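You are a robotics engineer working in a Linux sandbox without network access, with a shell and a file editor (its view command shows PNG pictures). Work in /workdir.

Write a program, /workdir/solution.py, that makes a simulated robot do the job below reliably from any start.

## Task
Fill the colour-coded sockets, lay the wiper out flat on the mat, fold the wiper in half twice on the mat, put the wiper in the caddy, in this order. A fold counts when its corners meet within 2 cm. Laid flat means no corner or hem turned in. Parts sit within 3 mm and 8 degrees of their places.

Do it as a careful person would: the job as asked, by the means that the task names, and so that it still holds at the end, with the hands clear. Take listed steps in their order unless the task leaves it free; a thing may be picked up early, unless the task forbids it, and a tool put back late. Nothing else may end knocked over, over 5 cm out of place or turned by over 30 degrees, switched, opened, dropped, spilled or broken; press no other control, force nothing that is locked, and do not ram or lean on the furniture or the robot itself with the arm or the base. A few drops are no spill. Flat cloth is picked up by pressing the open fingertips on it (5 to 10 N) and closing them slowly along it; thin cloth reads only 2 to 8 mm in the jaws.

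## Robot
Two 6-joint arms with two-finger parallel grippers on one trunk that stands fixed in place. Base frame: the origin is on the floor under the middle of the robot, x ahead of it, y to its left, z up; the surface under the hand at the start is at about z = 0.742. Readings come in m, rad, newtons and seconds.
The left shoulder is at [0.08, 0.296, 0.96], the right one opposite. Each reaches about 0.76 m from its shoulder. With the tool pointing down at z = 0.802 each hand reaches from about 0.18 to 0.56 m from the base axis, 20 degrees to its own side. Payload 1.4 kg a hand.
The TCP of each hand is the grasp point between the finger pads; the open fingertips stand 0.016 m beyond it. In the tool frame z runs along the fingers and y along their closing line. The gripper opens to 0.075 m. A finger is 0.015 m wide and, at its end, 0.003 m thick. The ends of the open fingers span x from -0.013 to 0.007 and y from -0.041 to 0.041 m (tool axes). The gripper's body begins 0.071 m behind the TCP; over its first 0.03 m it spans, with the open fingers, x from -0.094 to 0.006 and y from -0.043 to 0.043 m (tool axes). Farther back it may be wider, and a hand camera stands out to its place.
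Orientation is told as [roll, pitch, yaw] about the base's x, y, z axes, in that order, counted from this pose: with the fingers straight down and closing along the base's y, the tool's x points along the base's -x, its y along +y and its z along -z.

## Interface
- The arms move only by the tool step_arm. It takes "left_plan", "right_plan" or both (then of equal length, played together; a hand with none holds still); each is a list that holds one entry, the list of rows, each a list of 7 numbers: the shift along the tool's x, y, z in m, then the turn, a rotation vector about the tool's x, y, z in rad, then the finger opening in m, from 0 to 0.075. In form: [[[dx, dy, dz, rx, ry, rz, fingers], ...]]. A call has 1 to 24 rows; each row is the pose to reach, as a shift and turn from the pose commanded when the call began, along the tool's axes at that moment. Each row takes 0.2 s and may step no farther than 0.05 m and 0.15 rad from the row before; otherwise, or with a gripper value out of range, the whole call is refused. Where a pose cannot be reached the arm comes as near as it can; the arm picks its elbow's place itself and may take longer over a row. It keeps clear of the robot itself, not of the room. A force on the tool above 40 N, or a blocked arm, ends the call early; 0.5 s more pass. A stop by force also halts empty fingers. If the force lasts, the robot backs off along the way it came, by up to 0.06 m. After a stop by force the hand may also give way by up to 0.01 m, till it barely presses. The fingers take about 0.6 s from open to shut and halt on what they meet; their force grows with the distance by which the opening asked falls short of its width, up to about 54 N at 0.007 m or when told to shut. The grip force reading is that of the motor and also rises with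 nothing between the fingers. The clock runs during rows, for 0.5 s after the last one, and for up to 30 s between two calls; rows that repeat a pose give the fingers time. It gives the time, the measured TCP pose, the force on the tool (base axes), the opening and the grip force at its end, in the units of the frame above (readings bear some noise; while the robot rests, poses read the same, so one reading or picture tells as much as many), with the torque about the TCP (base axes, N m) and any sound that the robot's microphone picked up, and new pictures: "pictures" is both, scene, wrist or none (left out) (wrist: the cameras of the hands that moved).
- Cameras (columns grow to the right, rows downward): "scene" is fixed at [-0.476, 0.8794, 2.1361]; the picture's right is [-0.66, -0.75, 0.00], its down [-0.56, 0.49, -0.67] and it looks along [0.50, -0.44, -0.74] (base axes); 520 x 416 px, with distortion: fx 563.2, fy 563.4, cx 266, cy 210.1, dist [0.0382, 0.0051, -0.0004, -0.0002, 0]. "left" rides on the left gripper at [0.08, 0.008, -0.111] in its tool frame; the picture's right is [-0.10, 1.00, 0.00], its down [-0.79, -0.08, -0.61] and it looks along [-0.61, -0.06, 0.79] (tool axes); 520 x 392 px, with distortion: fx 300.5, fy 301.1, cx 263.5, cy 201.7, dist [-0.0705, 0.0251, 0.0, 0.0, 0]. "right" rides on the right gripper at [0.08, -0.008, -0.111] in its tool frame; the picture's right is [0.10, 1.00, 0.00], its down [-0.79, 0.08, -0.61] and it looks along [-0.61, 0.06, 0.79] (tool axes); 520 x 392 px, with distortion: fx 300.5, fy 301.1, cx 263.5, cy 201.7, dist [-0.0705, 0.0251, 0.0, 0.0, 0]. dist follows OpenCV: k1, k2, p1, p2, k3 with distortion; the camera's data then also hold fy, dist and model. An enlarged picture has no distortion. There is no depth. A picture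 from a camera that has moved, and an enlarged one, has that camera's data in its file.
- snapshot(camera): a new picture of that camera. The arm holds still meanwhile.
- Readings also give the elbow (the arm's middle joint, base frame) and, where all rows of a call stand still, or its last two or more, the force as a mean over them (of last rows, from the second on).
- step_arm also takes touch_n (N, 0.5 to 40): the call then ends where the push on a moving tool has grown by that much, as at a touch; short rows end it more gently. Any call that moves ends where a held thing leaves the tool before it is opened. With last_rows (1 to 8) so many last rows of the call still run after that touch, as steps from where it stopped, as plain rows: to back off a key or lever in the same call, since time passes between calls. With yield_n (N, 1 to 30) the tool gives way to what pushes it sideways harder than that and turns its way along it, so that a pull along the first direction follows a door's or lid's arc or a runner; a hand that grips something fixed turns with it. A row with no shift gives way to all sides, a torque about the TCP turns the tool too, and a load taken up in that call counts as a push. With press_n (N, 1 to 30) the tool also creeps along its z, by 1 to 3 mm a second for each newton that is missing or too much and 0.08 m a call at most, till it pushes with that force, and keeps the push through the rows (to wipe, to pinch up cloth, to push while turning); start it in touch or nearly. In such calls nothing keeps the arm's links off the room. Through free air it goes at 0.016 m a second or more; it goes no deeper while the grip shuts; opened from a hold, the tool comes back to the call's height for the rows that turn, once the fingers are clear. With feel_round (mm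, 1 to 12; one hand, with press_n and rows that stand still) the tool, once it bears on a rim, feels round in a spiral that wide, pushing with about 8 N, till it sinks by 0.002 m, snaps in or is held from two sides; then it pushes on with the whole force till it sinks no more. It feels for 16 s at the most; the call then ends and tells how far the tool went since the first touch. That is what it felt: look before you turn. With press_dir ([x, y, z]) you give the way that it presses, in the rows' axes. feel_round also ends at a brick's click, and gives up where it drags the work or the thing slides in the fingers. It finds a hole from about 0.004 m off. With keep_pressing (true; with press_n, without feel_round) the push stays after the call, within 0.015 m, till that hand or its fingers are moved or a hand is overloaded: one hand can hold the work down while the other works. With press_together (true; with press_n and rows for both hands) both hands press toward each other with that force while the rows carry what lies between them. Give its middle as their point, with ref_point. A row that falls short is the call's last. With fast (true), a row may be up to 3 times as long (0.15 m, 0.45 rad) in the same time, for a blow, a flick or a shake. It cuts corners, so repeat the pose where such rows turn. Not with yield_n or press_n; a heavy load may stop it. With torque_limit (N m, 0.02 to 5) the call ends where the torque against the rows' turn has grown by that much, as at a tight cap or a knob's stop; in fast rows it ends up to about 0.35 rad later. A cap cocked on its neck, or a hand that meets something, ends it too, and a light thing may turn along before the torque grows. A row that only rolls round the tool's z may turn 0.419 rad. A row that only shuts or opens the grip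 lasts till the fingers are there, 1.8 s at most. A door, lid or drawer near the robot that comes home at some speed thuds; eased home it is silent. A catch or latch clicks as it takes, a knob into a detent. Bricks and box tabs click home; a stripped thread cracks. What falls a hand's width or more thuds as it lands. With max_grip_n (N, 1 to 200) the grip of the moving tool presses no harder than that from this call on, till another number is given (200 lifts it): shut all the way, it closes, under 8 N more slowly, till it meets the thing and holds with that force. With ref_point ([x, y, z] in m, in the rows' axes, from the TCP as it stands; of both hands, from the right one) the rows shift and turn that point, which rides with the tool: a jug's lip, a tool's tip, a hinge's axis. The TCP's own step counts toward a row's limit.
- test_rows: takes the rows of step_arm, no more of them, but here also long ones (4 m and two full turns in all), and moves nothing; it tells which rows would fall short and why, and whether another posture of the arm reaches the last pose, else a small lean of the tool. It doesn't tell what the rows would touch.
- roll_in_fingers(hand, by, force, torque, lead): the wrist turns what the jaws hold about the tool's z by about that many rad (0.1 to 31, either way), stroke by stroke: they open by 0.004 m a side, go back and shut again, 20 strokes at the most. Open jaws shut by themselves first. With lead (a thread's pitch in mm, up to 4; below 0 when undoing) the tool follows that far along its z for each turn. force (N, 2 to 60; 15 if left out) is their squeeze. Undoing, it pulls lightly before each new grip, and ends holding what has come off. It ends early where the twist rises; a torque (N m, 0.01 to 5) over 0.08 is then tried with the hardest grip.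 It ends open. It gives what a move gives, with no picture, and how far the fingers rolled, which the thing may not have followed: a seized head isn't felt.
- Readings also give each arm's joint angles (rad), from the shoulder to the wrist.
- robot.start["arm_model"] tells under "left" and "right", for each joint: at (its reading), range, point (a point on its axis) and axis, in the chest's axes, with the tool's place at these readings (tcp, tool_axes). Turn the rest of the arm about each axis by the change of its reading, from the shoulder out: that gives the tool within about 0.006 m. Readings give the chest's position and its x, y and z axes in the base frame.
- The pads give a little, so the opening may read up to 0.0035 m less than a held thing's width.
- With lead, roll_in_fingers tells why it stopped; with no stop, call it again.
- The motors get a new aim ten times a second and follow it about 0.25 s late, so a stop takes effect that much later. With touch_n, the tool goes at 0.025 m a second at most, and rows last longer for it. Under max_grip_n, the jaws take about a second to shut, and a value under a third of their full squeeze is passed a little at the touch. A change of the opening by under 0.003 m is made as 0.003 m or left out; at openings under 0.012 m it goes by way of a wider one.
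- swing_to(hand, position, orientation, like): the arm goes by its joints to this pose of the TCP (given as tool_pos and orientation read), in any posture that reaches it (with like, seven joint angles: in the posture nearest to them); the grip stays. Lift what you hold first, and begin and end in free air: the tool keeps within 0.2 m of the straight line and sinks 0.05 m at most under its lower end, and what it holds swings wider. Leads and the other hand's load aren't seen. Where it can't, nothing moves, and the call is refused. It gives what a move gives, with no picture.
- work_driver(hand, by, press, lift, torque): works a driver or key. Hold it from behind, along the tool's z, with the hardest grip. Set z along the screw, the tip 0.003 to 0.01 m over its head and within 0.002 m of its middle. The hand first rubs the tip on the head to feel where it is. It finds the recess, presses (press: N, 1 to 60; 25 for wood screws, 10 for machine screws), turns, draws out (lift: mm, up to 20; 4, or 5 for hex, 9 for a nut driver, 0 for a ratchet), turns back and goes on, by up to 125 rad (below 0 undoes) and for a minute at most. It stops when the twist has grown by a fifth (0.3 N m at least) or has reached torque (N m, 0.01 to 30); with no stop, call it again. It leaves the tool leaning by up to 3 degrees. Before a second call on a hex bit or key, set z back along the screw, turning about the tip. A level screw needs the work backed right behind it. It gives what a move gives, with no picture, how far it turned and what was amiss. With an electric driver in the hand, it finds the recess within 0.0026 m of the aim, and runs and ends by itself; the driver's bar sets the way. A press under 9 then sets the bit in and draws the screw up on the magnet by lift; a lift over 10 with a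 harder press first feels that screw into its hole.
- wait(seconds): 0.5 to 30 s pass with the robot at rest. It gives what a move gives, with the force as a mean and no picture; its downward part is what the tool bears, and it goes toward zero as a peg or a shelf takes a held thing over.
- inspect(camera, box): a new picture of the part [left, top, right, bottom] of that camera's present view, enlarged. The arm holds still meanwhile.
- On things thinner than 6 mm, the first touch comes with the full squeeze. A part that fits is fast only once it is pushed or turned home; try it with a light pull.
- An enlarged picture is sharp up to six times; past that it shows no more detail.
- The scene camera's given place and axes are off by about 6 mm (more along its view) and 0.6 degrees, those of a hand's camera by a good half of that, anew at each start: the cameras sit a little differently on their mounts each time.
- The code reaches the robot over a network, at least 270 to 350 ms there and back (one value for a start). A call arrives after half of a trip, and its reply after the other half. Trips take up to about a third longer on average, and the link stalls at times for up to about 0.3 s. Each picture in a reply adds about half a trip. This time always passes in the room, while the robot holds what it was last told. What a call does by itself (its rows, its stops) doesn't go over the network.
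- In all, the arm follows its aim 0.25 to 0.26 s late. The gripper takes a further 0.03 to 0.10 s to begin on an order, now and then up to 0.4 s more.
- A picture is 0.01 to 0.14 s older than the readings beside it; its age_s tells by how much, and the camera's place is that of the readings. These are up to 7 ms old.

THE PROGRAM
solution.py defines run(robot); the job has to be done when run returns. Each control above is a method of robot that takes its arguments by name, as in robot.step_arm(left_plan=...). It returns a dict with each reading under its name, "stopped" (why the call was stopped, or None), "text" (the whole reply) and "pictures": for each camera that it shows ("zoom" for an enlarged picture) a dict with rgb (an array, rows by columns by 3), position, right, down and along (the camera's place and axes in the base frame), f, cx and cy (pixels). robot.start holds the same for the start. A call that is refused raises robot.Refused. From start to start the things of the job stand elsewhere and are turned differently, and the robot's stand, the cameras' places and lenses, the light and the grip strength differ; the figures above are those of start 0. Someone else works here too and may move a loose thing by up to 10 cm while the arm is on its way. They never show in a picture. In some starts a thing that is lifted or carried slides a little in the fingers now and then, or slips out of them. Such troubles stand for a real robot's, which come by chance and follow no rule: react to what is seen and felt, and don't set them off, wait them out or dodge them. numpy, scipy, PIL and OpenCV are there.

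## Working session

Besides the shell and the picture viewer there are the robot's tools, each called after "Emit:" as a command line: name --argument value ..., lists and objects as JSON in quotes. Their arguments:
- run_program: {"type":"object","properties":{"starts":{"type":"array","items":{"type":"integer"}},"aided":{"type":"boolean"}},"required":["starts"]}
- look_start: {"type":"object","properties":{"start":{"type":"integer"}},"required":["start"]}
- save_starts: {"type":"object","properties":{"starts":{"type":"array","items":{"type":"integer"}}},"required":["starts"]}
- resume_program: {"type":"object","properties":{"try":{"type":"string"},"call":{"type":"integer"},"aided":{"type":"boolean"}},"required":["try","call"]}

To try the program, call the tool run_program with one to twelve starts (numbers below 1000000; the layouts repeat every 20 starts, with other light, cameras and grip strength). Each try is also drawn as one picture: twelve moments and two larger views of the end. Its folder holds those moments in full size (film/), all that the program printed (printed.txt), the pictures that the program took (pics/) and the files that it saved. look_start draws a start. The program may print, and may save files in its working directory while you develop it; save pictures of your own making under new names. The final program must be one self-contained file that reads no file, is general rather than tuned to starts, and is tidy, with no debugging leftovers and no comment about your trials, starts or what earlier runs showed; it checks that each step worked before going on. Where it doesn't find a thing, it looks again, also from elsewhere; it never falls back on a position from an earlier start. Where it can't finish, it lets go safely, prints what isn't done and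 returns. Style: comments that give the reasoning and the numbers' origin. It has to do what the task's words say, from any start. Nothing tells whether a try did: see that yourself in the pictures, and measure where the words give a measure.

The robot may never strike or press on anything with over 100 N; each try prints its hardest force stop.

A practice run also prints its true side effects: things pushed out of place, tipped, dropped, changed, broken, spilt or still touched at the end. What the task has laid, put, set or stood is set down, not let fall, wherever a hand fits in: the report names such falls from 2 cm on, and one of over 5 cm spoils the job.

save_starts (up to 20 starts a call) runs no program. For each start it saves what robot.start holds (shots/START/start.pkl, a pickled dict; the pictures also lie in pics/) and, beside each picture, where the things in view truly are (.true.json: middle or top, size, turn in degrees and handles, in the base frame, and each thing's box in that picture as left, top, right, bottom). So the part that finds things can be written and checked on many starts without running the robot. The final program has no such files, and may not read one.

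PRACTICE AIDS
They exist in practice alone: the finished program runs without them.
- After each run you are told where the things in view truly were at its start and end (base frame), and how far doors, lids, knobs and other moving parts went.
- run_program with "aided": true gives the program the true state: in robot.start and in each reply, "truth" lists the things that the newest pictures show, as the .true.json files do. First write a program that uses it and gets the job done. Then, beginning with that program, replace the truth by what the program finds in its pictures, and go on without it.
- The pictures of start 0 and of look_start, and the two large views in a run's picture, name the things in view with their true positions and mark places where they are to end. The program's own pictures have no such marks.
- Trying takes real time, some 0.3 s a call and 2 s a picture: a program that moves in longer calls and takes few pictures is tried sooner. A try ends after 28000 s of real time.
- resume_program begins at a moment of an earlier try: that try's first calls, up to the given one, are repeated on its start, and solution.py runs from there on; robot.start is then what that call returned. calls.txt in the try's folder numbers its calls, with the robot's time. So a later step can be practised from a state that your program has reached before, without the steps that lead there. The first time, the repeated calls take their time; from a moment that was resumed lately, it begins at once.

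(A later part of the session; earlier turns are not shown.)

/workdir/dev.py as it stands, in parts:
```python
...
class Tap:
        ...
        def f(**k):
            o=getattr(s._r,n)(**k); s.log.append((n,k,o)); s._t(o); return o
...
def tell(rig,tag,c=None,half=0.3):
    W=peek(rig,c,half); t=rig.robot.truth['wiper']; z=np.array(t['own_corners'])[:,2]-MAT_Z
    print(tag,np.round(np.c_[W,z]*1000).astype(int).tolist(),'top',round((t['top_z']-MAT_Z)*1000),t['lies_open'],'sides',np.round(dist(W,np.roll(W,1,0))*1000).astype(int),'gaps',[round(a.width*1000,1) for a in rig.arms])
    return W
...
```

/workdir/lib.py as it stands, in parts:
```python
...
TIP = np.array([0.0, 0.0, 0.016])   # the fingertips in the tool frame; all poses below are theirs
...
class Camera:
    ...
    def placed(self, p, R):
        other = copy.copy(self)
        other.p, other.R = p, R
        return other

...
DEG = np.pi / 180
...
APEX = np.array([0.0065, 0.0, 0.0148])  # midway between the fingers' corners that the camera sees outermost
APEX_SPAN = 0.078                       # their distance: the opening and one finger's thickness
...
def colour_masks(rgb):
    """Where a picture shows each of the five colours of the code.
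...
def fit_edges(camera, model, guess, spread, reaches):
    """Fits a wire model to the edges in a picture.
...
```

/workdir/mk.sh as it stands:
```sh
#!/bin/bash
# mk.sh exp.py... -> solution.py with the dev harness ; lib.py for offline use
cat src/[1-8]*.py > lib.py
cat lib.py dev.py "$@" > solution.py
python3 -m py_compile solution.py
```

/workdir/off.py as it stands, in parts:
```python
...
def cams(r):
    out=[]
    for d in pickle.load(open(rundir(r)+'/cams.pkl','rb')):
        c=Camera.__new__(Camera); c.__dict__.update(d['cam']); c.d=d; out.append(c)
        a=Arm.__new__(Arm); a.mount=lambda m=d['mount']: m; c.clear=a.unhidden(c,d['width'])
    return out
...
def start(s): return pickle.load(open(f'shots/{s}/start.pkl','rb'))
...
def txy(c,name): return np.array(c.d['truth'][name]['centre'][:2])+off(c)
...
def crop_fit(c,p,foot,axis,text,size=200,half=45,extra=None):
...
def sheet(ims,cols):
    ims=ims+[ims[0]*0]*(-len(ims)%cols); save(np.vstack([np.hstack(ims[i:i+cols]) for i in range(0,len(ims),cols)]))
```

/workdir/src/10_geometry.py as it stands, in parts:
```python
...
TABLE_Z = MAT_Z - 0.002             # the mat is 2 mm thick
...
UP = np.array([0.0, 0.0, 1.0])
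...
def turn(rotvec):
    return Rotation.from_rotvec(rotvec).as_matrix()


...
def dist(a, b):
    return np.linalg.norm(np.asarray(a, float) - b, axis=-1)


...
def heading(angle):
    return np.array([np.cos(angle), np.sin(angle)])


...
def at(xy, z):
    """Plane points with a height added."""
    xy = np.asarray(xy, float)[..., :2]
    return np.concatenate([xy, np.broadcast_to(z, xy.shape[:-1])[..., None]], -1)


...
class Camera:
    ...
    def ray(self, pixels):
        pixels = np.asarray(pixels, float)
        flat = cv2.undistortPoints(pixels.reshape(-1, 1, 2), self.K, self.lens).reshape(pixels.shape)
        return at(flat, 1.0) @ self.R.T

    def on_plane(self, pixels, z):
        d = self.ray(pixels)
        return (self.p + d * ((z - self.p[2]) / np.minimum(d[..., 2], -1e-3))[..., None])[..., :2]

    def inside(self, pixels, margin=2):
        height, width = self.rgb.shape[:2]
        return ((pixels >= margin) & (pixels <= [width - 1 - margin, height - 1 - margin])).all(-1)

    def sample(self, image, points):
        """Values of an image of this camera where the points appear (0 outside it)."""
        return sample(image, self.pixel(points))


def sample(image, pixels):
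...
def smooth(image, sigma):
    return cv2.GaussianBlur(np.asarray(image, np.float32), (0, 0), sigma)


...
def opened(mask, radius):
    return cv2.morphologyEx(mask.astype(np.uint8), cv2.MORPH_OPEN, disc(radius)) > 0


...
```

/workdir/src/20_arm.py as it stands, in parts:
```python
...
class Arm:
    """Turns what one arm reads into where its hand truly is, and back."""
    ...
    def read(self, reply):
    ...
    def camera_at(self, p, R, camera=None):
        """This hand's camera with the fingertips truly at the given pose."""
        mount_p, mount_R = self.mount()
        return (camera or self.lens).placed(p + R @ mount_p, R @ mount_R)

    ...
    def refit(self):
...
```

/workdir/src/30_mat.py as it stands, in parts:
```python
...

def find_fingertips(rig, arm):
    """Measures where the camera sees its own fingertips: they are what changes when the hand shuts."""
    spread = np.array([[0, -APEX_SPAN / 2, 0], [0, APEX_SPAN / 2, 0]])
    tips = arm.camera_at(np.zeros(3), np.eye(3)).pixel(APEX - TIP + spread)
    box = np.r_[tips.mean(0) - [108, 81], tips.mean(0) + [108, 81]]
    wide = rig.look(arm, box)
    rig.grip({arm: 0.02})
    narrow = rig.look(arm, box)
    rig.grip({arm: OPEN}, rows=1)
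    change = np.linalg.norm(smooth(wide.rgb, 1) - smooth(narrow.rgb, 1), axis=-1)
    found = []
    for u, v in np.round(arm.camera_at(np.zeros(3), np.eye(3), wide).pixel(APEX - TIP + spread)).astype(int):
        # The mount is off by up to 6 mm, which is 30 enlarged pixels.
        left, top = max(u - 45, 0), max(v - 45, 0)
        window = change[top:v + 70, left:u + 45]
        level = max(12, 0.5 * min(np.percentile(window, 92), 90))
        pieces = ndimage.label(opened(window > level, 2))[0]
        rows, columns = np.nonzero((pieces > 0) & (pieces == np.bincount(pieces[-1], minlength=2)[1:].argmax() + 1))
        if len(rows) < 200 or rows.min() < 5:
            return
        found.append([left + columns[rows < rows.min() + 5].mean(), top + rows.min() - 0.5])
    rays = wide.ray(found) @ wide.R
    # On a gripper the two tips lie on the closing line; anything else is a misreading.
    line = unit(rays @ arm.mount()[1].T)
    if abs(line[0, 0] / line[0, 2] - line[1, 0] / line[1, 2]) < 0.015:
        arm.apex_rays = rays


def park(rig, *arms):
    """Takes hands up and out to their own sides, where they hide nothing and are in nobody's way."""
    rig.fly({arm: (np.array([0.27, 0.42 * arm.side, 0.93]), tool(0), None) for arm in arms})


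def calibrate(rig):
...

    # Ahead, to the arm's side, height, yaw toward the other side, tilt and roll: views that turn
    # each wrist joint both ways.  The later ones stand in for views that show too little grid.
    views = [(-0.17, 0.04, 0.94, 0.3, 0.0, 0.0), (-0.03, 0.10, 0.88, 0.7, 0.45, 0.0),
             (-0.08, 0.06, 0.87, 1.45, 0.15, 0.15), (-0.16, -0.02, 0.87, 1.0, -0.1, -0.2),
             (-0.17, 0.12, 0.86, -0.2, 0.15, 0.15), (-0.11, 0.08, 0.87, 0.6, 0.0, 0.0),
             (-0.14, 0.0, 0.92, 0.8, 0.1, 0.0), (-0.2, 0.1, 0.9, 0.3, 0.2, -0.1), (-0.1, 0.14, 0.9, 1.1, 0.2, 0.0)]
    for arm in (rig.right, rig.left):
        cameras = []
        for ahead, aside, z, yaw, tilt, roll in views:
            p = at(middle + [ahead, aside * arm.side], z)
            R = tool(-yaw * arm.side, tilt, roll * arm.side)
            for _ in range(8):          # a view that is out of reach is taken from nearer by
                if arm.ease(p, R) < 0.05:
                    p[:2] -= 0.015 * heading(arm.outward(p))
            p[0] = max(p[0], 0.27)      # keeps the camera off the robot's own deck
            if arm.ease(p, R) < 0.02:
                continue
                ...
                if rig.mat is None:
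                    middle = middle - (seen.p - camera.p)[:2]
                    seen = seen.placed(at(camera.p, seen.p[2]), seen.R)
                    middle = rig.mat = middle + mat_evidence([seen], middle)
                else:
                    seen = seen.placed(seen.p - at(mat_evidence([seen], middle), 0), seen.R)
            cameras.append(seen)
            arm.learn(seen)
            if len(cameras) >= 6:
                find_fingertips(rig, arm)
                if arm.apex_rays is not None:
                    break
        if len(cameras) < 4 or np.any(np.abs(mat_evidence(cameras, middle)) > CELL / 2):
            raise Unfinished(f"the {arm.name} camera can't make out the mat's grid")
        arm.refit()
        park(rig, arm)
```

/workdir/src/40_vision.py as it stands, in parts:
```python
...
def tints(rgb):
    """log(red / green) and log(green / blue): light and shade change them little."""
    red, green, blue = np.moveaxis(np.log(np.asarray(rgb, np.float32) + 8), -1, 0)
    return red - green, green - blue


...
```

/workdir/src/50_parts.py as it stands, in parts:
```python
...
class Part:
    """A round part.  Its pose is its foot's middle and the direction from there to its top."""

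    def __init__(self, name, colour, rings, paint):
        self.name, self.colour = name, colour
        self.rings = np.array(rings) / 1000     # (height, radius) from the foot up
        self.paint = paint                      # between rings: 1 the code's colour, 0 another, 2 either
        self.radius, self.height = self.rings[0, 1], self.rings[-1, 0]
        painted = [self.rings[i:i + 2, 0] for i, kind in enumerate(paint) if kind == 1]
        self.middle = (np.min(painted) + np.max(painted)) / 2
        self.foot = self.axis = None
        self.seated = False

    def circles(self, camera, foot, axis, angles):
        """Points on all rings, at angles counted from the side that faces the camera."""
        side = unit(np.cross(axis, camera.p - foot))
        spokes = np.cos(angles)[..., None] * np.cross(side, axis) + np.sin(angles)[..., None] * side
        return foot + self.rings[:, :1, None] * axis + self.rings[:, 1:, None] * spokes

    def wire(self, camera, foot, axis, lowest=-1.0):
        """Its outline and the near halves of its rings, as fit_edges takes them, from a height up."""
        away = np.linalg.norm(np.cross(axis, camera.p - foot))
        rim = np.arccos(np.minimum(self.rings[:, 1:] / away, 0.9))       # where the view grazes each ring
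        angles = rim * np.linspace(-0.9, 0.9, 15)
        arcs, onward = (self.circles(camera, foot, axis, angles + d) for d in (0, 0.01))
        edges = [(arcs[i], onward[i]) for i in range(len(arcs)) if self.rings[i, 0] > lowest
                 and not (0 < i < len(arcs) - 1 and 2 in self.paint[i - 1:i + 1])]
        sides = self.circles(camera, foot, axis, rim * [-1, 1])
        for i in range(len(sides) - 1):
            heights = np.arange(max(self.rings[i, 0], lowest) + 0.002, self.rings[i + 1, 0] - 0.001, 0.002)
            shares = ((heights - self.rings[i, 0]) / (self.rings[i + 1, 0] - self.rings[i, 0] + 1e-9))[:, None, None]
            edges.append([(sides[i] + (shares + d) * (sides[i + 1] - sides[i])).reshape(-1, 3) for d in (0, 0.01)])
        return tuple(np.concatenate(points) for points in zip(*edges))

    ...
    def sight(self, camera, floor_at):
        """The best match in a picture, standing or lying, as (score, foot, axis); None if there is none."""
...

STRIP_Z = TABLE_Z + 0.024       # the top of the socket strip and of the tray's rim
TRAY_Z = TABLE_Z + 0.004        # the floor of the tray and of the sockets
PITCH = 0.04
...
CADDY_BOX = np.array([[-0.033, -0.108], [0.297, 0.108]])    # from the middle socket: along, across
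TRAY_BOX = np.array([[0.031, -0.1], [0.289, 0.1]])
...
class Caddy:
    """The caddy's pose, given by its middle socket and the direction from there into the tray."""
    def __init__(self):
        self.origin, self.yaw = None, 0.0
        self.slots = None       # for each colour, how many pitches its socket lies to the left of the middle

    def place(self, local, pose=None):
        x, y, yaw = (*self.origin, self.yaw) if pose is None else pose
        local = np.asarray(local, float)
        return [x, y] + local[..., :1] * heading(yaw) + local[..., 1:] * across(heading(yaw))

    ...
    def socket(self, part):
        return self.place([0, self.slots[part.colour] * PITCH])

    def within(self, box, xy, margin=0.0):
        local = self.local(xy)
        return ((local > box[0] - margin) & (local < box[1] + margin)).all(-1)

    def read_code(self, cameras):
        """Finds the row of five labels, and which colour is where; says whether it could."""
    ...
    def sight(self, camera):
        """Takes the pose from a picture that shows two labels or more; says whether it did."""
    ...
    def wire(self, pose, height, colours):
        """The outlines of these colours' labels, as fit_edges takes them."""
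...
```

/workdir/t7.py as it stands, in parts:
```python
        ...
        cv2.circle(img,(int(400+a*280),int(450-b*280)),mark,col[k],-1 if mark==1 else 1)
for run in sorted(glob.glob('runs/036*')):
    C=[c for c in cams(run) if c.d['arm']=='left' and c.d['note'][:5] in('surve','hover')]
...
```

View /workdir/tmp/a.png

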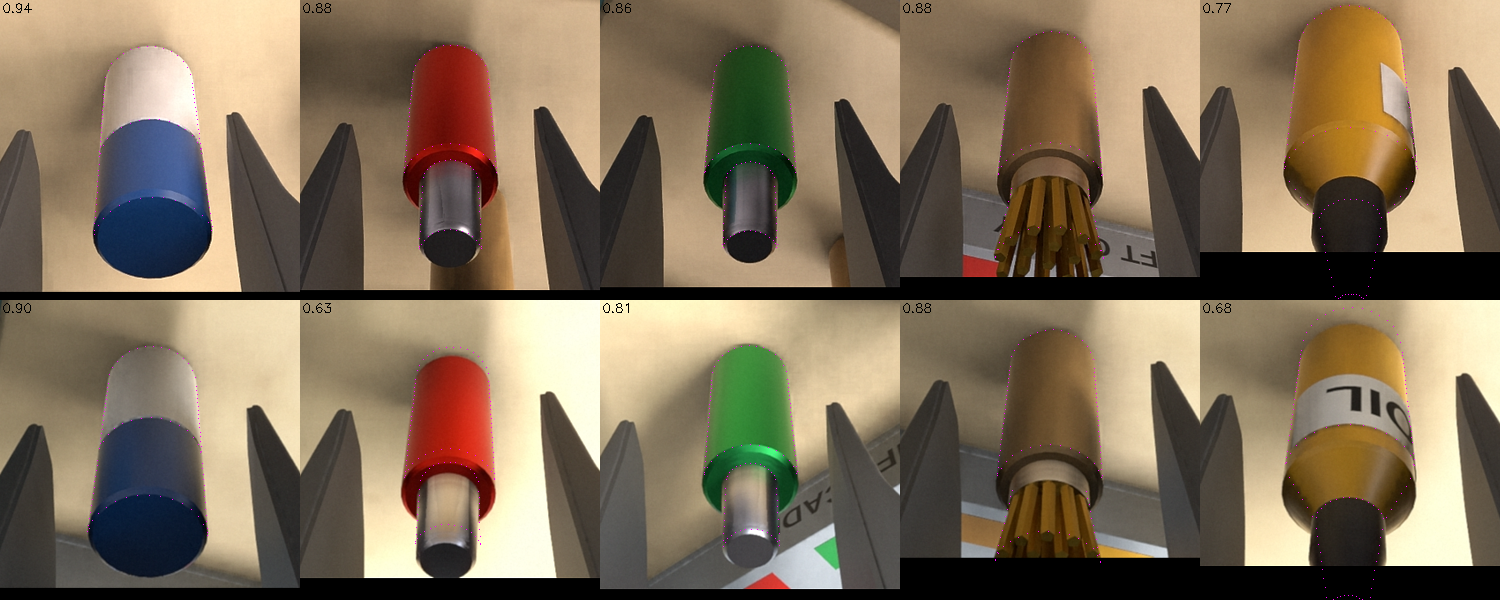

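```bash
cd /workdir && python3 - <<'E'
s=open('src/50_parts.py').read()
a=s.index("    def wire(self, camera, foot"); b=s.index("STRIP_Z = ")
s=s[:a]+'''    def wire(self, camera, foot, axis):
        """Its outline and the near halves of its rings, as fit_edges takes them."""
        away = np.linalg.norm(np.cross(axis, camera.p - foot))
        rim = np.arccos(np.minimum(self.rings[:, 1:] / away, 0.9))       # where the view grazes each ring
        arcs = [self.circles(camera, foot, axis, rim * np.linspace(-0.9, 0.9, 17) + d)[self.crisp] for d in (0, 0.01)]
        sides = self.circles(camera, foot, axis, rim * [-1, 1])
        edges = [[points.reshape(-1, 3) for points in arcs]]
        for i, length in enumerate(np.diff(self.rings[:, 0])):
            shares = np.linspace(0, 1, int(length / 0.002) + 2)[1:-1, None, None]
            edges.append([(sides[i] + (shares + d) * (sides[i + 1] - sides[i])).reshape(-1, 3) for d in (0, 0.01)])
        return tuple(np.concatenate(points) for points in zip(*edges))

    def sunk(self):
        """What shows of it when it stands in its socket."""
        other = copy.copy(self)
        other.rings = np.maximum(self.rings, [STRIP_Z - TRAY_Z, 0])
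        return other

    def overlap(self, camera, foot, axis):
        """How well (0 to 1) a pose explains where a picture shows this part's colour.

        Also gives the share of the part that is in view, and the shift (pixels) that would help.
        """
        if not hasattr(camera, "colours"):
            camera.colours = colour_masks(camera.rgb)
        rings = camera.pixel(self.circles(camera, foot, axis, np.linspace(0, 2 * np.pi, 12, endpoint=False)))
        margin = 0.3 * np.ptp(rings[0], axis=0).max()
        low = np.clip(rings.min((0, 1)) - margin, 0, camera.clear.shape[::-1]).astype(int)
        high = np.clip(rings.max((0, 1)) + margin, 0, camera.clear.shape[::-1]).astype(int)
        if not camera.inside(rings).any():
            return 0.0, 0.0, np.zeros(2)
        drawn = np.zeros((high - low)[::-1], np.uint8)
        for i in range(len(self.paint))[::1 if (camera.p - foot) @ axis > self.middle else -1]:    # far ones first
            hull = cv2.convexHull(np.round((rings[i:i + 2].reshape(-1, 2) - low) * 16).astype(np.int32))
            cv2.fillConvexPoly(drawn, hull, self.paint[i], shift=4)
        window = np.s_[low[1]:high[1], low[0]:high[0]]
        counts = camera.clear[window] & (drawn != 2)
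        expected, seen = counts & (drawn == 1), counts & camera.colours[self.colour][window]
        in_view = sample(camera.clear, rings).mean() ** 2
        if not expected.any() or not seen.any():
            return 0.0, in_view, np.zeros(2)
        shift = (np.argwhere(seen).mean(0) - np.argwhere(expected).mean(0))[::-1]
        return (expected & seen).sum() / (expected | seen).sum(), in_view, shift

    def pose_at(self, xy, floor, direction=None):
        """Standing at xy, or lying with its coloured middle there and its top toward a direction."""
        if direction is None:
            return at(xy, floor), UP
        axis = at(heading(direction), 0)
        return at(xy, floor + self.radius) - self.middle * axis, axis

    def centred(self, camera, foot, axis, limit):
        """Slides a pose level, by `limit` at most, onto the colour in a picture: (match, in view, foot)."""
        middle = start = foot + self.middle * axis
        for rounds in range(3):
            match, in_view, shift = self.overlap(camera, middle - self.middle * axis, axis)
            if match < 0.05 or rounds == 2:
                return match, in_view, middle - self.middle * axis
            step = at(camera.on_plane(camera.pixel(middle) + shift, start[2]) - start[:2], 0)
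            middle = start + step * min(1, limit / (np.linalg.norm(step) + 1e-9))

    def refined(self, camera, foot, axis, limit=0.006):
        """A nearly known pose on a level floor, fitted to one picture: (score, foot, axis)."""
        foot = self.centred(camera, foot, axis, limit)[2]
        middle = self.middle * axis

        def pose(x):
            turned = turn([0, 0, x[2]])
            return foot + [x[0], x[1], 0] + middle - turned @ middle, turned @ axis

        x, share = fit_edges(camera, lambda x: self.wire(camera, *pose(x)), [0, 0, 0], [0.003, 0.003, 0.2],
                             [0.004, 0.002, 0.001])
        return (self.overlap(camera, *pose(x))[0] + share) / 2, *pose(x)

    def locate(self, cameras, floor_at):
        """The pose, standing or lying, that agrees best with all the pictures; None if none does.

        From one place a standing part can look like a lying one; from two it can't.
        """
        matches = []
        for camera in cameras:
            self.overlap(camera, camera.p + camera.R[:, 2], UP)
            mask = opened(camera.colours[self.colour] & camera.clear, 1)
            _, _, stats, middles = cv2.connectedComponentsWithStats(mask.astype(np.uint8))
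            for area, pixel in zip(stats[1:, cv2.CC_STAT_AREA], middles[1:]):
                distance = dist(at(camera.on_plane(pixel, TABLE_Z), TABLE_Z), camera.p)
                # The colour shows over 1.5 to 30 square cm, whichever way a part faces.
                if distance > 0.6 or not 1.5e-4 < area * (distance / camera.f) ** 2 < 30e-4:
                    continue
                for floor in {floor_at(camera.on_plane(pixel, TABLE_Z + z)) for z in (0.01, 0.025, 0.04)}:
                    for direction in (None, *np.arange(0, 2 * np.pi, np.pi / 8)):
                        xy = camera.on_plane(pixel, floor + (self.middle if direction is None else self.radius))
                        foot, axis = self.pose_at(xy, floor, direction)
                        match, in_view, foot = self.centred(camera, foot, axis, 0.02)
                        if match > 0.35 and in_view > 0.5 and floor_at(foot + self.middle * axis) == floor:
                            # Views agree to 5 mm.  A pose that few of them show starts with a doubt.
                            votes = [self.centred(other, foot, axis, 0.005)[:2] for other in cameras] + [(0.3, 0.4)]
                            votes, weights = np.transpose(votes)
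                            matches.append((votes @ weights / weights.sum() + 0.1 * axis[2], camera, foot, axis))
        # The colour alone doesn't tell top from foot; the edges of the whole shape do.
        fits = []
        for agreement, camera, foot, axis in sorted(matches, key=lambda match: -match[0])[:6]:
            score, foot, axis = self.refined(camera, foot, axis)
            fits.append((agreement + score, foot, axis))
        best = max(fits, key=lambda fit: fit[0], default=None)
        return best if best and best[0] > 0.0 else None


def kit():
    """The five parts, measured in close pictures (mm)."""
    gauge = [(0, 9.9), (44, 9.9), (45, 5.5), (65, 5.5)], (1, 1, 0), [0, 1, 3]
    return [Part("wax stick", "blue", [(0, 11.4), (34.7, 11.4), (61, 11.4)], (0, 1), [0, 1, 2]),
            Part("red gauge", "red", *gauge), Part("green gauge", "green", *gauge),
            Part("tip brush", "brown", [(0, 11), (48.5, 11), (49.5, 8), (71, 9.7)], (1, 1, 2), [0, 1]),
            Part("oil dropper", "yellow", [(0, 13.5), (24, 13.5), (44, 13.5), (52, 13.5), (63, 6.5), (84, 2.7)],
                 (1, 2, 1, 1, 0), [0, 4])]


'''+s[b:]
s=s.replace("def __init__(self, name, colour, rings, paint):","def __init__(self, name, colour, rings, paint, crisp):")
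s=s.replace("        self.radius, self.height =","        self.crisp = crisp                      # the rings that show as sharp edges\n        self.radius, self.height =")
open('src/50_parts.py','w').write(s)
E
./mk.sh ecloth.py p3.py; cat > t8.py <<'E'
from off import *
import time
K=kit(); T=time.time(); n=0
for run in sorted(glob.glob(sys.argv[1])):
    A=[c for c in cams(run) if c.d['arm']=='left' and c.d['note'][:5] in('surve',)]
    cad=Caddy(); ok=cad.read_code(A[:3]); print(run,ok,cad.slots and ''.join(k[:2] for k in sorted(cad.slots,key=cad.slots.get)),((cad.origin-txy(A[0],'caddy'))*1000).round(1),round(cad.yaw,3))
    fl=lambda xy: TRAY_Z if cad.within(TRAY_BOX,xy) else STRIP_Z if cad.within(CADDY_BOX,xy) else TABLE_Z
    for i in range(0,len(A),3):
        C=A[i:i+3]; c=C[-1]; n+=1; line=''
        for p in K:
            t=c.d['truth'][p.name]; m=p.locate(C,fl); P=at(txy(c,p.name),t['centre'][2])
            soc='S' if t['centre'][2]-t['size'][2]/2>0.7425 else ' '
            if m is None: line+=' | %s   --      '%soc; continue
            e=dist(m[1]+m[2]*p.height/2,P)*1000
            line+=' | %s %.2f %s%5.1f'%(soc,m[0],'UL'[int(m[2][2]<.5)]+'ul'[t['tilt']>45],e)
        print(line)
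print((time.time()-T)/n)
E
python3 t8.py 'runs/036_start*'
cat > t11.py <<'E'
from off import *
K=kit(); ims=[]
def held(c,p,foot,axis):
    P,R=c.d['pose']; f0,a0=P+R@foot,R@axis; grip=f0+0.036*a0
    def pose(x):
        T=turn(R[:,1]*x[3]+R[:,0]*x[4]); a=T@a0
        return grip+T@(f0-grip)+a*x[0]+R[:,1]*x[1]+np.cross(R[:,1],a)*x[2],a
    x,sh=fit_edges(c,lambda x:p.wire(c,*pose(x)),np.zeros(5),[.005,.0005,.0007,.1,.01],[.004,.002,.001])
    return x,sh,*pose(x)
for run in sorted(glob.glob(sys.argv[1])):
    C=cams(run); A=[c for c in C if c.d['arm']=='left' and c.d['note'][:5] in('surve',)]
    cad=Caddy(); ok=cad.read_code(A[:3]); print(run)
    for p in K:
        G={c.d['note'].split()[0]:c for c in C if c.d['note'].endswith(p.name)}
        if 'near' not in G: continue
        c=G['shut']; P,R=c.d['pose']; s,f,a=p.refined(c,at(P+0.003*-R[:,0],TABLE_Z),UP,0.01); foot,axis=R.T@(f-P),R.T@a
        line='%s %.2f %s'%(p.name[:3],s,(foot*1000).round(1))
        for k in ('near','rim'):
            if k not in G: continue
            c=G[k]; x,sh,f,a=held(c,p,foot,axis); ok=cad.sight(c)
            y,sl=fit_edges(c,lambda x:cad.wire(x[:3],x[3],cad.slots),[*cad.origin,cad.yaw,STRIP_Z],[.003,.003,.02,.001],[.003,.001,.001])
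            e=cad.place([0,cad.slots[p.colour]*PITCH],y[:3])-f[:2]; R=c.d['pose'][1]
            line+=' | %.2f %s %s %.2f dz%.1f e %s h%.1f'%(sh,(x*[1000,1000,1000,57,57]).round(1),'T' if ok else 'F',sl,(y[3]-STRIP_Z)*1000,(at(e,0)@R*1000).round(1)[:2],(f[2]-y[3])*1000)
            ims.append(crop_fit(c,p,f,a,run[-2:]+k,half=200,size=260,extra=cad.wire(y[:3],y[3],cad.slots)[0]))
        print(line)
sheet(ims[:24],6)
E
python3 t11.py 'runs/036_start[1235]*'
```

```text
runs/036_start1 True blregrbrye [-138.5    0.9] -0.002
 |   1.46 Uu  8.7 |   1.55 Uu 10.6 |   1.56 Uu  7.7 |   1.67 Uu  7.8 |   1.24 Uu  6.1
runs/036_start10 True blregrbrye [-134.9    2. ] -0.001
 |   1.45 Uu  3.1 |   1.53 Uu  3.9 |   1.52 Uu  4.1 |   1.49 Uu  3.2 |   1.44 Uu  2.3
runs/036_start2 True blregrbrye [-133.4   -1.8] -0.0
 |   1.45 Uu  4.4 |   1.60 Uu  2.2 |   1.57 Uu  2.5 |   1.61 Uu  4.4 |   1.29 Uu  4.1
 | S 1.29 Lu 25.9 | S 1.00 Uu 15.6 |   1.43 Ll 20.2 |   1.57 Uu  5.0 |   1.34 Uu  4.1
runs/036_start3 True blregrbrye [-131.7    2. ] -0.005
 |   1.55 Uu  2.6 |   1.59 Uu  2.0 |   1.54 Uu  0.7 |   1.74 Uu  0.8 |   1.42 Uu  3.7
runs/036_start4 True blregrbrye [-131.5    2.5] -0.003
 |   1.46 Uu  3.6 |   1.53 Uu  1.0 |   1.58 Uu  3.0 |   1.70 Uu  4.1 |   1.43 Uu  0.3
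runs/036_start5 True blregrbrye [-128.3   -0.3] -0.001
 |   1.58 Uu  4.1 |   1.49 Uu  5.0 |   1.58 Uu  2.1 |   1.52 Uu  5.3 |   1.25 Uu  6.6
runs/036_start6 True blregrbrye [-135.6    4. ] -0.005
 |   1.43 Uu  2.9 |   1.42 Uu  3.2 |   1.45 Uu  2.7 |   1.53 Uu  3.1 |   1.37 Uu  5.8
 | S 1.40 Lu 25.3 |   1.45 Uu  3.1 |   1.46 Uu  2.1 |   1.47 Uu  2.5 |   1.37 Uu  4.8
runs/036_start7 True blregrbrye [-135.2    0.6] -0.003
 |   1.77 Uu  3.7 |   1.51 Uu  3.5 |   1.54 Uu  2.3 |   1.78 Uu  3.7 |   1.32 Uu  2.5
runs/036_start8 True blregrbrye [-133.9    1.1] -0.004
 |   1.52 Uu  0.7 |   1.58 Uu  1.1 |   1.58 Uu  0.8 |   1.76 Uu  1.1 |   1.54 Uu  1.2
runs/036_start9 True blregrbrye [-132.6   -1.3] -0.003
 |   1.45 Uu  1.1 |   1.39 Uu  1.9 |   1.54 Uu  1.9 |   1.72 Uu  4.3 |   1.30 Uu  1.3
1.5034912427266438
runs/036_start1
wax 0.92 [ 0.7 -4.7 34. ] | 0.97 [-3.  -0.  -0.4  0.1  0.2] T 1.00 dz-0.9 e [-8.6  6.8] h7.6 | 0.98 [-2.2 -0.2 -0.3  0.1  0.3] T 0.98 dz-1.1 e [-8.4  7. ] h2.4
red 0.85 [-2.  -5.1 28.2] | 0.76 [ 1.   0.5  0.  -0.4  0.2] T 1.00 dz-1.1 e [-4.   7.2] h4.9 | 0.76 [ 1.1  0.3  0.  -0.6  0.2] T 1.00 dz-1.6 e [-3.8  7.5] h2.8
gre 0.86 [-2.1 -5.6 32.6] | 0.76 [-1.   0.3  0.1  0.3 -0.3] T 1.00 dz-1.5 e [-2.4  5.7] h3.3 | 0.84 [ 0.1  0.5 -0.  -0.1 -0.4] T 1.00 dz-1.9 e [-2.7  7.3] h2.5
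tip 0.77 [-0.7 -5.8 32. ] | 0.93 [-0.   0.8  0.4  1.  -1. ] F 1.00 dz-1.5 e [-2.9  7.9] h3.4 | 0.92 [-1.1 -0.1  0.2  1.3 -0.8] F 1.00 dz-1.9 e [-2.2  8.2] h1.5
oil 0.80 [-1. -5. 26.] | 0.76 [ 1.6  0.2  0.4  1.7 -0.2] F 1.00 dz-1.1 e [-2.2  9. ] h8.1 | 0.77 [ 2.2 -0.   0.4  1.3 -0.2] F 1.00 dz-1.1 e [-3.2  8.4] h2.6
runs/036_start10
wax 0.86 [-3.8  0.1 30.4] | 0.96 [ 1.2 -0.3 -0.5  0.3 -0.2] T 0.98 dz-0.4 e [-1.8  0.7] h7.1 | 0.91 [ 1.2 -0.3 -0.5  0.2 -0.2] T 1.00 dz-0.3 e [-1.3  1. ] h0.6
red 0.88 [-5.9  0.1 29.6] | 0.78 [-0.6 -0.7 -0.1 -0.2  0. ] T 1.00 dz-0.5 e [0.1 0.7] h1.3
gre 0.83 [-4.7 -0.  26.7] | 0.69 [-1.7 -0.2 -0.3  0.9 -0.5] T 1.00 dz-0.5 e [-2.7  1. ] h5.8 | 0.73 [ 0.5 -0.1 -0.   0.3 -0.5] T 0.98 dz-0.4 e [-2.3  1.4] h0.5
tip 0.83 [-10.7   0.1  27.2] | 0.79 [ 1.8 -0.  -0.   3.  -0.1] T 1.00 dz-0.3 e [-2.5  1.8] h5.3
oil 0.73 [-1.4  0.2 33.1] | 0.88 [-1.2 -0.2 -0.9 -2.8  0.1] F 1.00 dz-0.4 e [0.5 0. ] h2.9
runs/036_start2
wax 0.91 [-2.4 -0.6 30.2] | 0.94 [ 1.3  0.2 -0.3  0.1  0.1] T 1.00 dz0.2 e [0.1 2. ] h6.1
red 0.82 [-3.3 -0.6 30.1] | 0.80 [ 0.6  0.3 -0.2  0.1  0.3] T 1.00 dz0.1 e [-0.  1.] h2.8 | 0.83 [ 1.1  0.2 -0.3  0.   0.4] T 1.00 dz-0.1 e [1.5 2.2] h0.7
tip 0.90 [-1.3 -0.7 31.7] | 0.80 [-1.1  0.3  0.1  1.5 -0.7] F 1.00 dz-0.1 e [-2.2 -0.5] h4.1
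oil 0.77 [-2.9 -0.5 30.4] | 0.79 [-3.6  0.4 -0.1 -1.7 -0.2] F 1.00 dz-0.2 e [ 0.1 -1.2] h2.9 | 0.81 [-1.8  0.  -0.6 -2.5  0.4] F 1.00 dz-0.1 e [ 0.9 -0.3] h-3.9
runs/036_start3
wax 0.86 [-4.   0.1 31.3] | 0.94 [ 2.3 -0.1 -0.4  0.1 -0.6] T 1.00 dz0.3 e [-0.8  0.3] h7.3
red 0.84 [-2.7  0.1 29.7] | 0.77 [-0.6  0.3  0.2  0.2 -0.3] T 1.00 dz0.4 e [-1.4 -0.6] h3.6
gre 0.89 [-5.9  0.1 30. ] | 0.72 [ 0.5  0.3  0.1  0.2 -0. ] T 1.00 dz0.7 e [-0.3 -0.1] h3.5
tip 0.83 [-5.5 -0.2 30.3] | 0.90 [-0.   0.1  0.1  1.7 -0.4] T 1.00 dz0.7 e [-0.7 -0. ] h3.7
oil 0.63 [-2.8 -0.2 30.9] | 0.86 [ 0.3  0.1  0.3 -1.1 -0.2] F 1.00 dz0.4 e [-2.5 -0.1] h3.6 | 0.84 [ 3.1  0.4 -0.1 -3.8  0. ] F 1.00 dz0.3 e [-0.5  0.6] h0.0
runs/036_start5
wax 0.81 [-5.2 -1.8 30.2] | 0.74 [-3.5 -0.   0.4  0.9 -0.4] T 1.00 dz0.5 e [ 0.6 -3. ] h1.6 | 0.78 [-1.   0.   0.6  0.5 -0.2] T 1.00 dz0.4 e [ 1.  -1.8] h-1.7
red 0.77 [-10.6  -0.5  30.1] | 0.62 [-0.5 -0.2  0.1  1.6  0.3] T 1.00 dz1.1 e [ 3.6 -2.2] h1.8
gre 0.84 [-5.3 -2.3 29. ] | 0.79 [-0.5  0.2  0.3 -0.4 -0.1] T 1.00 dz1.2 e [-1.7 -1.5] h2.3 | 0.65 [-0.1  0.4  0.5  0.3  0.6] T 1.00 dz1.2 e [-1.6 -1.4] h-1.5
tip 0.77 [-10.9  -2.8  27.4] | 0.79 [-2.5 -0.2 -0.3  2.7 -0.5] F 1.00 dz1.6 e [0.3 0.5] h-0.1
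oil 0.64 [-5.6 -2.3 28.6] | 0.75 [-1.3  0.1  0.1  1.9  0.5] F 0.92 dz0.4 e [-1.7 -0.4] h1.7
```

```bash
cd /workdir && cat >> off.py <<'E'
import lib,io
class _U(pickle.Unpickler):
    def find_class(s,m,n): return getattr(lib,n) if n in('Rig','Arm','Camera','Part','Caddy','Kitting','Wiper','Folding','Job') and hasattr(lib,n) else super().find_class(m,n)
def states(n=100): return [_U(open(f,'rb')).load() for f in sorted(glob.glob('tmp/states/*.pkl'))[-n:]]
E
python3 - <<'E'
from off import *
ims=[]
for run in sorted(glob.glob('runs/036*')):
    C=cams(run); s=run.split('_')[1]
    for arm in('right','left'):
        Z=[c for c in C if c.d['arm']==arm and c.d['zoom'] and c.d['note']=='']
        c=Z[-2]; k=c.placed(*[c for c in C if c.d['arm']==arm][-1].d['mount']); im=c.rgb.copy()
        for y in(-1,1): cv2.circle(im,tuple(k.pixel(APEX-TIP+[0,y*APEX_SPAN/2,0]).round().astype(int)),4,(255,0,255),-1)
        im=cv2.resize(im[110:290],None,fx=.7,fy=.7); cv2.putText(im,f'{s} {arm} {len(Z)}',(2,12),0,.5,(255,255,0)); ims.append(im)
sheet(ims,4)
for rig,start,truth,n,tag in states(17):
    if tag=='cal':
        print(n,(rig.mat-truth['mat_top']['top'][:2]).round(4)*1000)
        for a in rig.arms: print('  ',len(a.sightings),a.apex_rays is not None,(a.errors[:6]/DEG).round(1),(a.errors[6:9]*1000).round(),(a.errors[11:14]*1000).round(1),(a.errors[14:17]/DEG).round(2))
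E
```

```text
37 [5.2 0.3]
   6 True [ 0.3  0.5  0.6 -1.6  1.6  0.8] [ 1. -1.  1.] [ 0.1  1.  -0.7] [ 0.14 -0.2  -0.02]
   6 True [-0.2  0.5 -0.4 -4.2 -0.8 -1. ] [-14.  -0.   1.] [-1.2 -4.2 -1.4] [-0.35 -0.2   0.11]
37 [-4.   7.2]
   6 True [-0.4  0.4  0.4  0.1 -0.5 -2.7] [-2.  4. -1.] [ 0.6 -1.8 -1.7] [-0.07 -0.01  0.1 ]
   6 True [-0.9  0.5 -0.   1.1 -2.9 -1.6] [ 1.  5. -2.] [ 3.7  0.6 -5.3] [ 0.09  0.   -0.11]
37 [-3.1  2.8]
   6 True [-1.   0.3  0.6  0.9 -0.2 -3.8] [-3. -0. -2.] [-2.6 -5.7 -0.3] [ 0.55 -0.8  -0.41]
   6 True [-0.1  0.7  0.2  0.5 -0.  -1.4] [ 0.  4. -2.] [ 0.9 -0.8 -3.6] [-0.23 -0.02 -0.03]
43 [ 8.5 -0.8]
   6 True [-0.3  0.6  0.4 -1.4 -0.3  2.4] [ 4.  0. -1.] [-4.9  1.5  7.5] [-0.16 -0.39 -0.11]
   7 True [-0.3  0.6  0.1 -3.7 -1.3 -0.5] [-6. -2.  1.] [ 3.8 -0.6  0.5] [-0.1   0.03  0.04]
43 [-4.4  2.3]
   6 True [-0.8  1.   0.3 -1.5 -1.8 -1.8] [-9.  2.  1.] [-1.6 -1.3  1.9] [ 0.3  -0.15 -0.08]
   7 True [ 0.6  0.6  0.1  0.   1.1 -1.4] [-2.  3. -1.] [-1.1 -2.5 -5.7] [ 0.1  -0.04  0.01]
49 [ 5.  -2.5]
   7 True [-0.3  0.9  0.2 -2.8  0.   2.7] [-6. -2.  2.] [0.8 0.5 0.3] [-0.1   0.04 -0.04]
   7 True [-0.   0.5  0.3 -5.3 -0.2 -1.8] [-15.  -1.   1.] [-1.  -1.8 -0.1] [-0.14 -0.13 -0.01]
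37 [-0.2 -4.5]
   6 True [-0.8  0.7 -0.3 -3.5 -1.5  1.5] [-18.  -3.  -1.] [ 1.1  1.  -1.1] [-0.14 -0.06 -0.06]
   6 True [-0.4  0.8  0.   1.4 -1.2  3.6] [ 7. -7. -0.] [ 3.   0.8 -4.2] [0.28 0.31 0.04]
37 [2.6 1.3]
   6 True [0.5 0.9 0.1 3.1 1.7 0.7] [18.  2. -1.] [ 1.  -3.4 -0.4] [ 0.08 -0.    0.22]
   6 True [ 0.6  0.4  0.3 -1.8  1.9 -1. ] [-3.  3. -1.] [ 2.7 -4.1 -4.5] [-0.08 -0.27 -0.04]
37 [-3.6  5.9]
   6 True [ 0.3  0.7  0.7 -1.3 -0.3 -0.2] [ 1.  9. -1.] [ 0.4  1.3 -0.9] [ 0.23 -0.02 -0.39]
   6 True [-0.5  0.2  0.4  1.  -1.3 -0.5] [ 3.  6. -1.] [ 1.8 -2.4 -3. ] [ 0.1  -0.14  0.02]
49 [-1.1 -7.2]
   8 True [-0.4  0.7 -0.2  2.8 -0.6 -1.3] [12. -7. -3.] [3.  1.7 0.4] [0.17 0.26 0.05]
   6 True [0.4 0.8 0.3 0.6 0.7 4.7] [  4. -11.  -1.] [-0.6 -1.1 -0.4] [-0.23 -0.18 -0.04]
```

View /workdir/tmp/a.png

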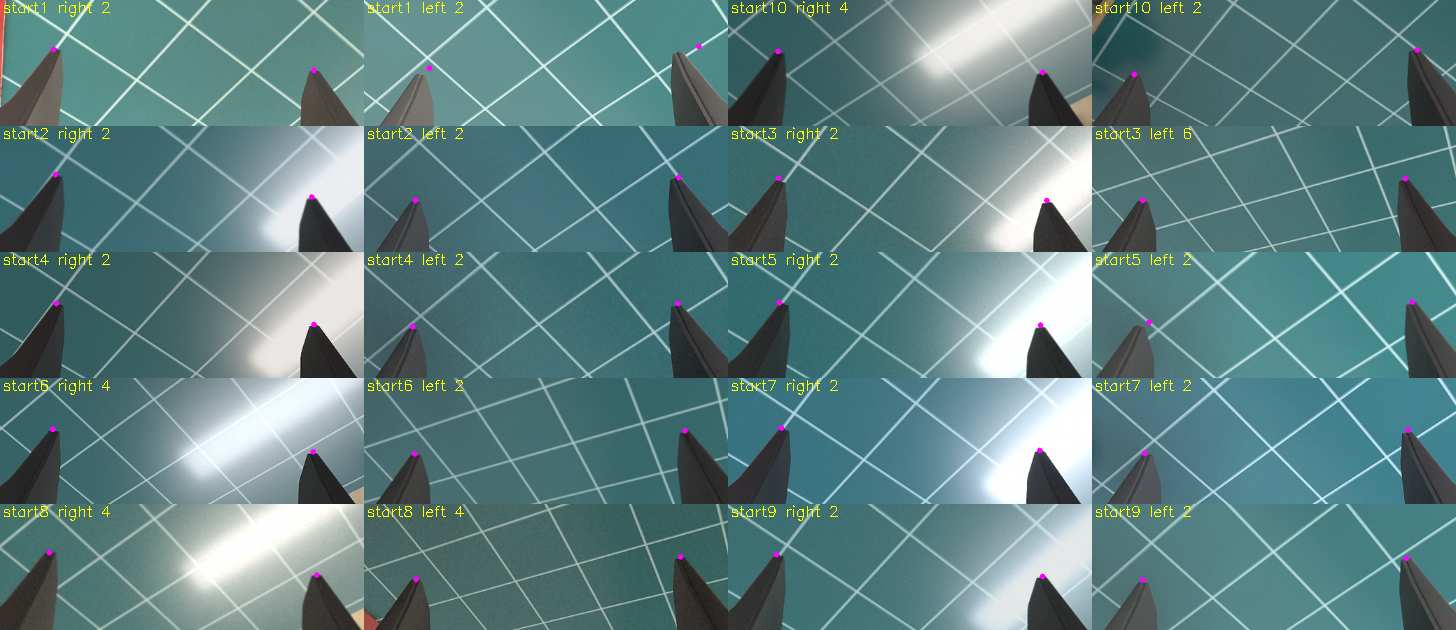

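```bash
cd /workdir && python3 - <<'E'
s=open('src/30_mat.py').read()
a=s.index("def find_fingertips"); b=s.index("def park")
s=s[:a]+'''def find_fingertips(rig, arm):
    """The directions in which a camera over the mat sees its own fingertips; None if it can't tell."""
    tips = APEX - TIP + [[0, -APEX_SPAN / 2, 0], [0, APEX_SPAN / 2, 0]]
    middle = arm.camera_at(np.zeros(3), np.eye(3)).pixel(tips).mean(0)
    camera = rig.look(arm, np.r_[middle - [108, 81], middle + [108, 81]])
    rgb = smooth(camera.rgb, 1)
    # The fingers are grey.  The mat is teal, but for its lines and the lamp's glare, which are bright.
    finger = opened((tints(rgb)[0] > -0.12) & (rgb[..., 1] < 150), 2)
    found = []
    for u, v in np.round(arm.camera_at(np.zeros(3), np.eye(3), camera).pixel(tips)).astype(int):
        # The mount is off by up to 8 mm, which is 40 enlarged pixels.
        left, top = max(u - 55, 0), max(v - 50, 0)
        pieces = ndimage.label(finger[top:v + 70, left:u + 55])[0]
        rows, columns = np.nonzero((pieces > 0) & (pieces == np.bincount(pieces[-1], minlength=2)[1:].argmax() + 1))
        # A tip is about 20 pixels wide, 15 below its end; anything else has merged with it.
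        if len(rows) < 200 or rows.min() < 5 or not 12 < (rows == rows.min() + 15).sum() < 30:
            return None
        found.append([left + columns[rows < rows.min() + 5].mean(), top + rows.min() - 0.5])
    return camera.ray(found) @ camera.R


'''+s[b:]
s=s.replace('''            if len(cameras) >= 6:
                find_fingertips(rig, arm)
                if arm.apex_rays is not None:
                    break
''','''            if len(cameras) >= 3 and len(tips) < 3:
                tips += [rays for rays in [find_fingertips(rig, arm)] if rays is not None]
            if len(cameras) >= 6 and len(tips) >= 3:
                break
''').replace("        cameras = []\n","        cameras, tips = [], []\n").replace('''        arm.refit()
        park''','''        if tips:
            arm.apex_rays = np.median(tips, axis=0)
        arm.refit()
        park''')
open('src/30_mat.py','w').write(s)
E
git init -q 2>/dev/null; mv src/40_vision.py src/15_vision.py; ./mk.sh ecloth.py p3.py; python3 - <<'E'
from off import *
ims=[]
class Fake:
    def look(s,arm,box): return s.c
for run in sorted(glob.glob('runs/036*')):
    C=cams(run); s=run.split('_')[1]; st=start(int(s[5:]))
    for arm in('right','left'):
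        Z=[c for c in C if c.d['arm']==arm and c.d['zoom'] and c.d['note']==''][::2]
        a=Arm(st,arm); out=[]
        for c in Z:
            f=Fake(); f.c=c; r=find_fingertips(f,a); im=c.rgb.copy()
            if r is not None:
                px=c.pixel(c.p+r@c.R.T); out.append(px.ravel().round(1))
                for q in px: cv2.circle(im,tuple(q.round().astype(int)),2,(255,0,255),-1)
            else: out.append(None)
        if len(out)>1 or out[0] is None: print(s,arm,out)
        im=np.hstack([im[130:270,20:130],im[130:270,400:510]]); cv2.putText(im,f'{s} {arm} {len(Z)}',(2,12),0,.5,(255,255,0)); ims.append(im)
sheet(ims,7)
E
```

```text
start10 right [array([ 70.2, 184.5, 449.5, 213.5]), array([ 70.8, 185.5, 503.6, 156.5])]
start10 left [None]
start3 left [array([ 70.6, 216.5, 448.5, 185.5]), array([ 71. , 215.5, 447.5, 185.5]), array([ 70.7, 216.5, 447.6, 186.5])]
start6 right [array([ 75. , 184.5, 447. , 215.5]), None]
start8 right [array([ 69.3, 176.5, 453.4, 210.5]), None]
start8 left [array([ 73.3, 216.5, 453.6, 185.5]), array([ 73.5, 216.5, 453.1, 186.5])]
```

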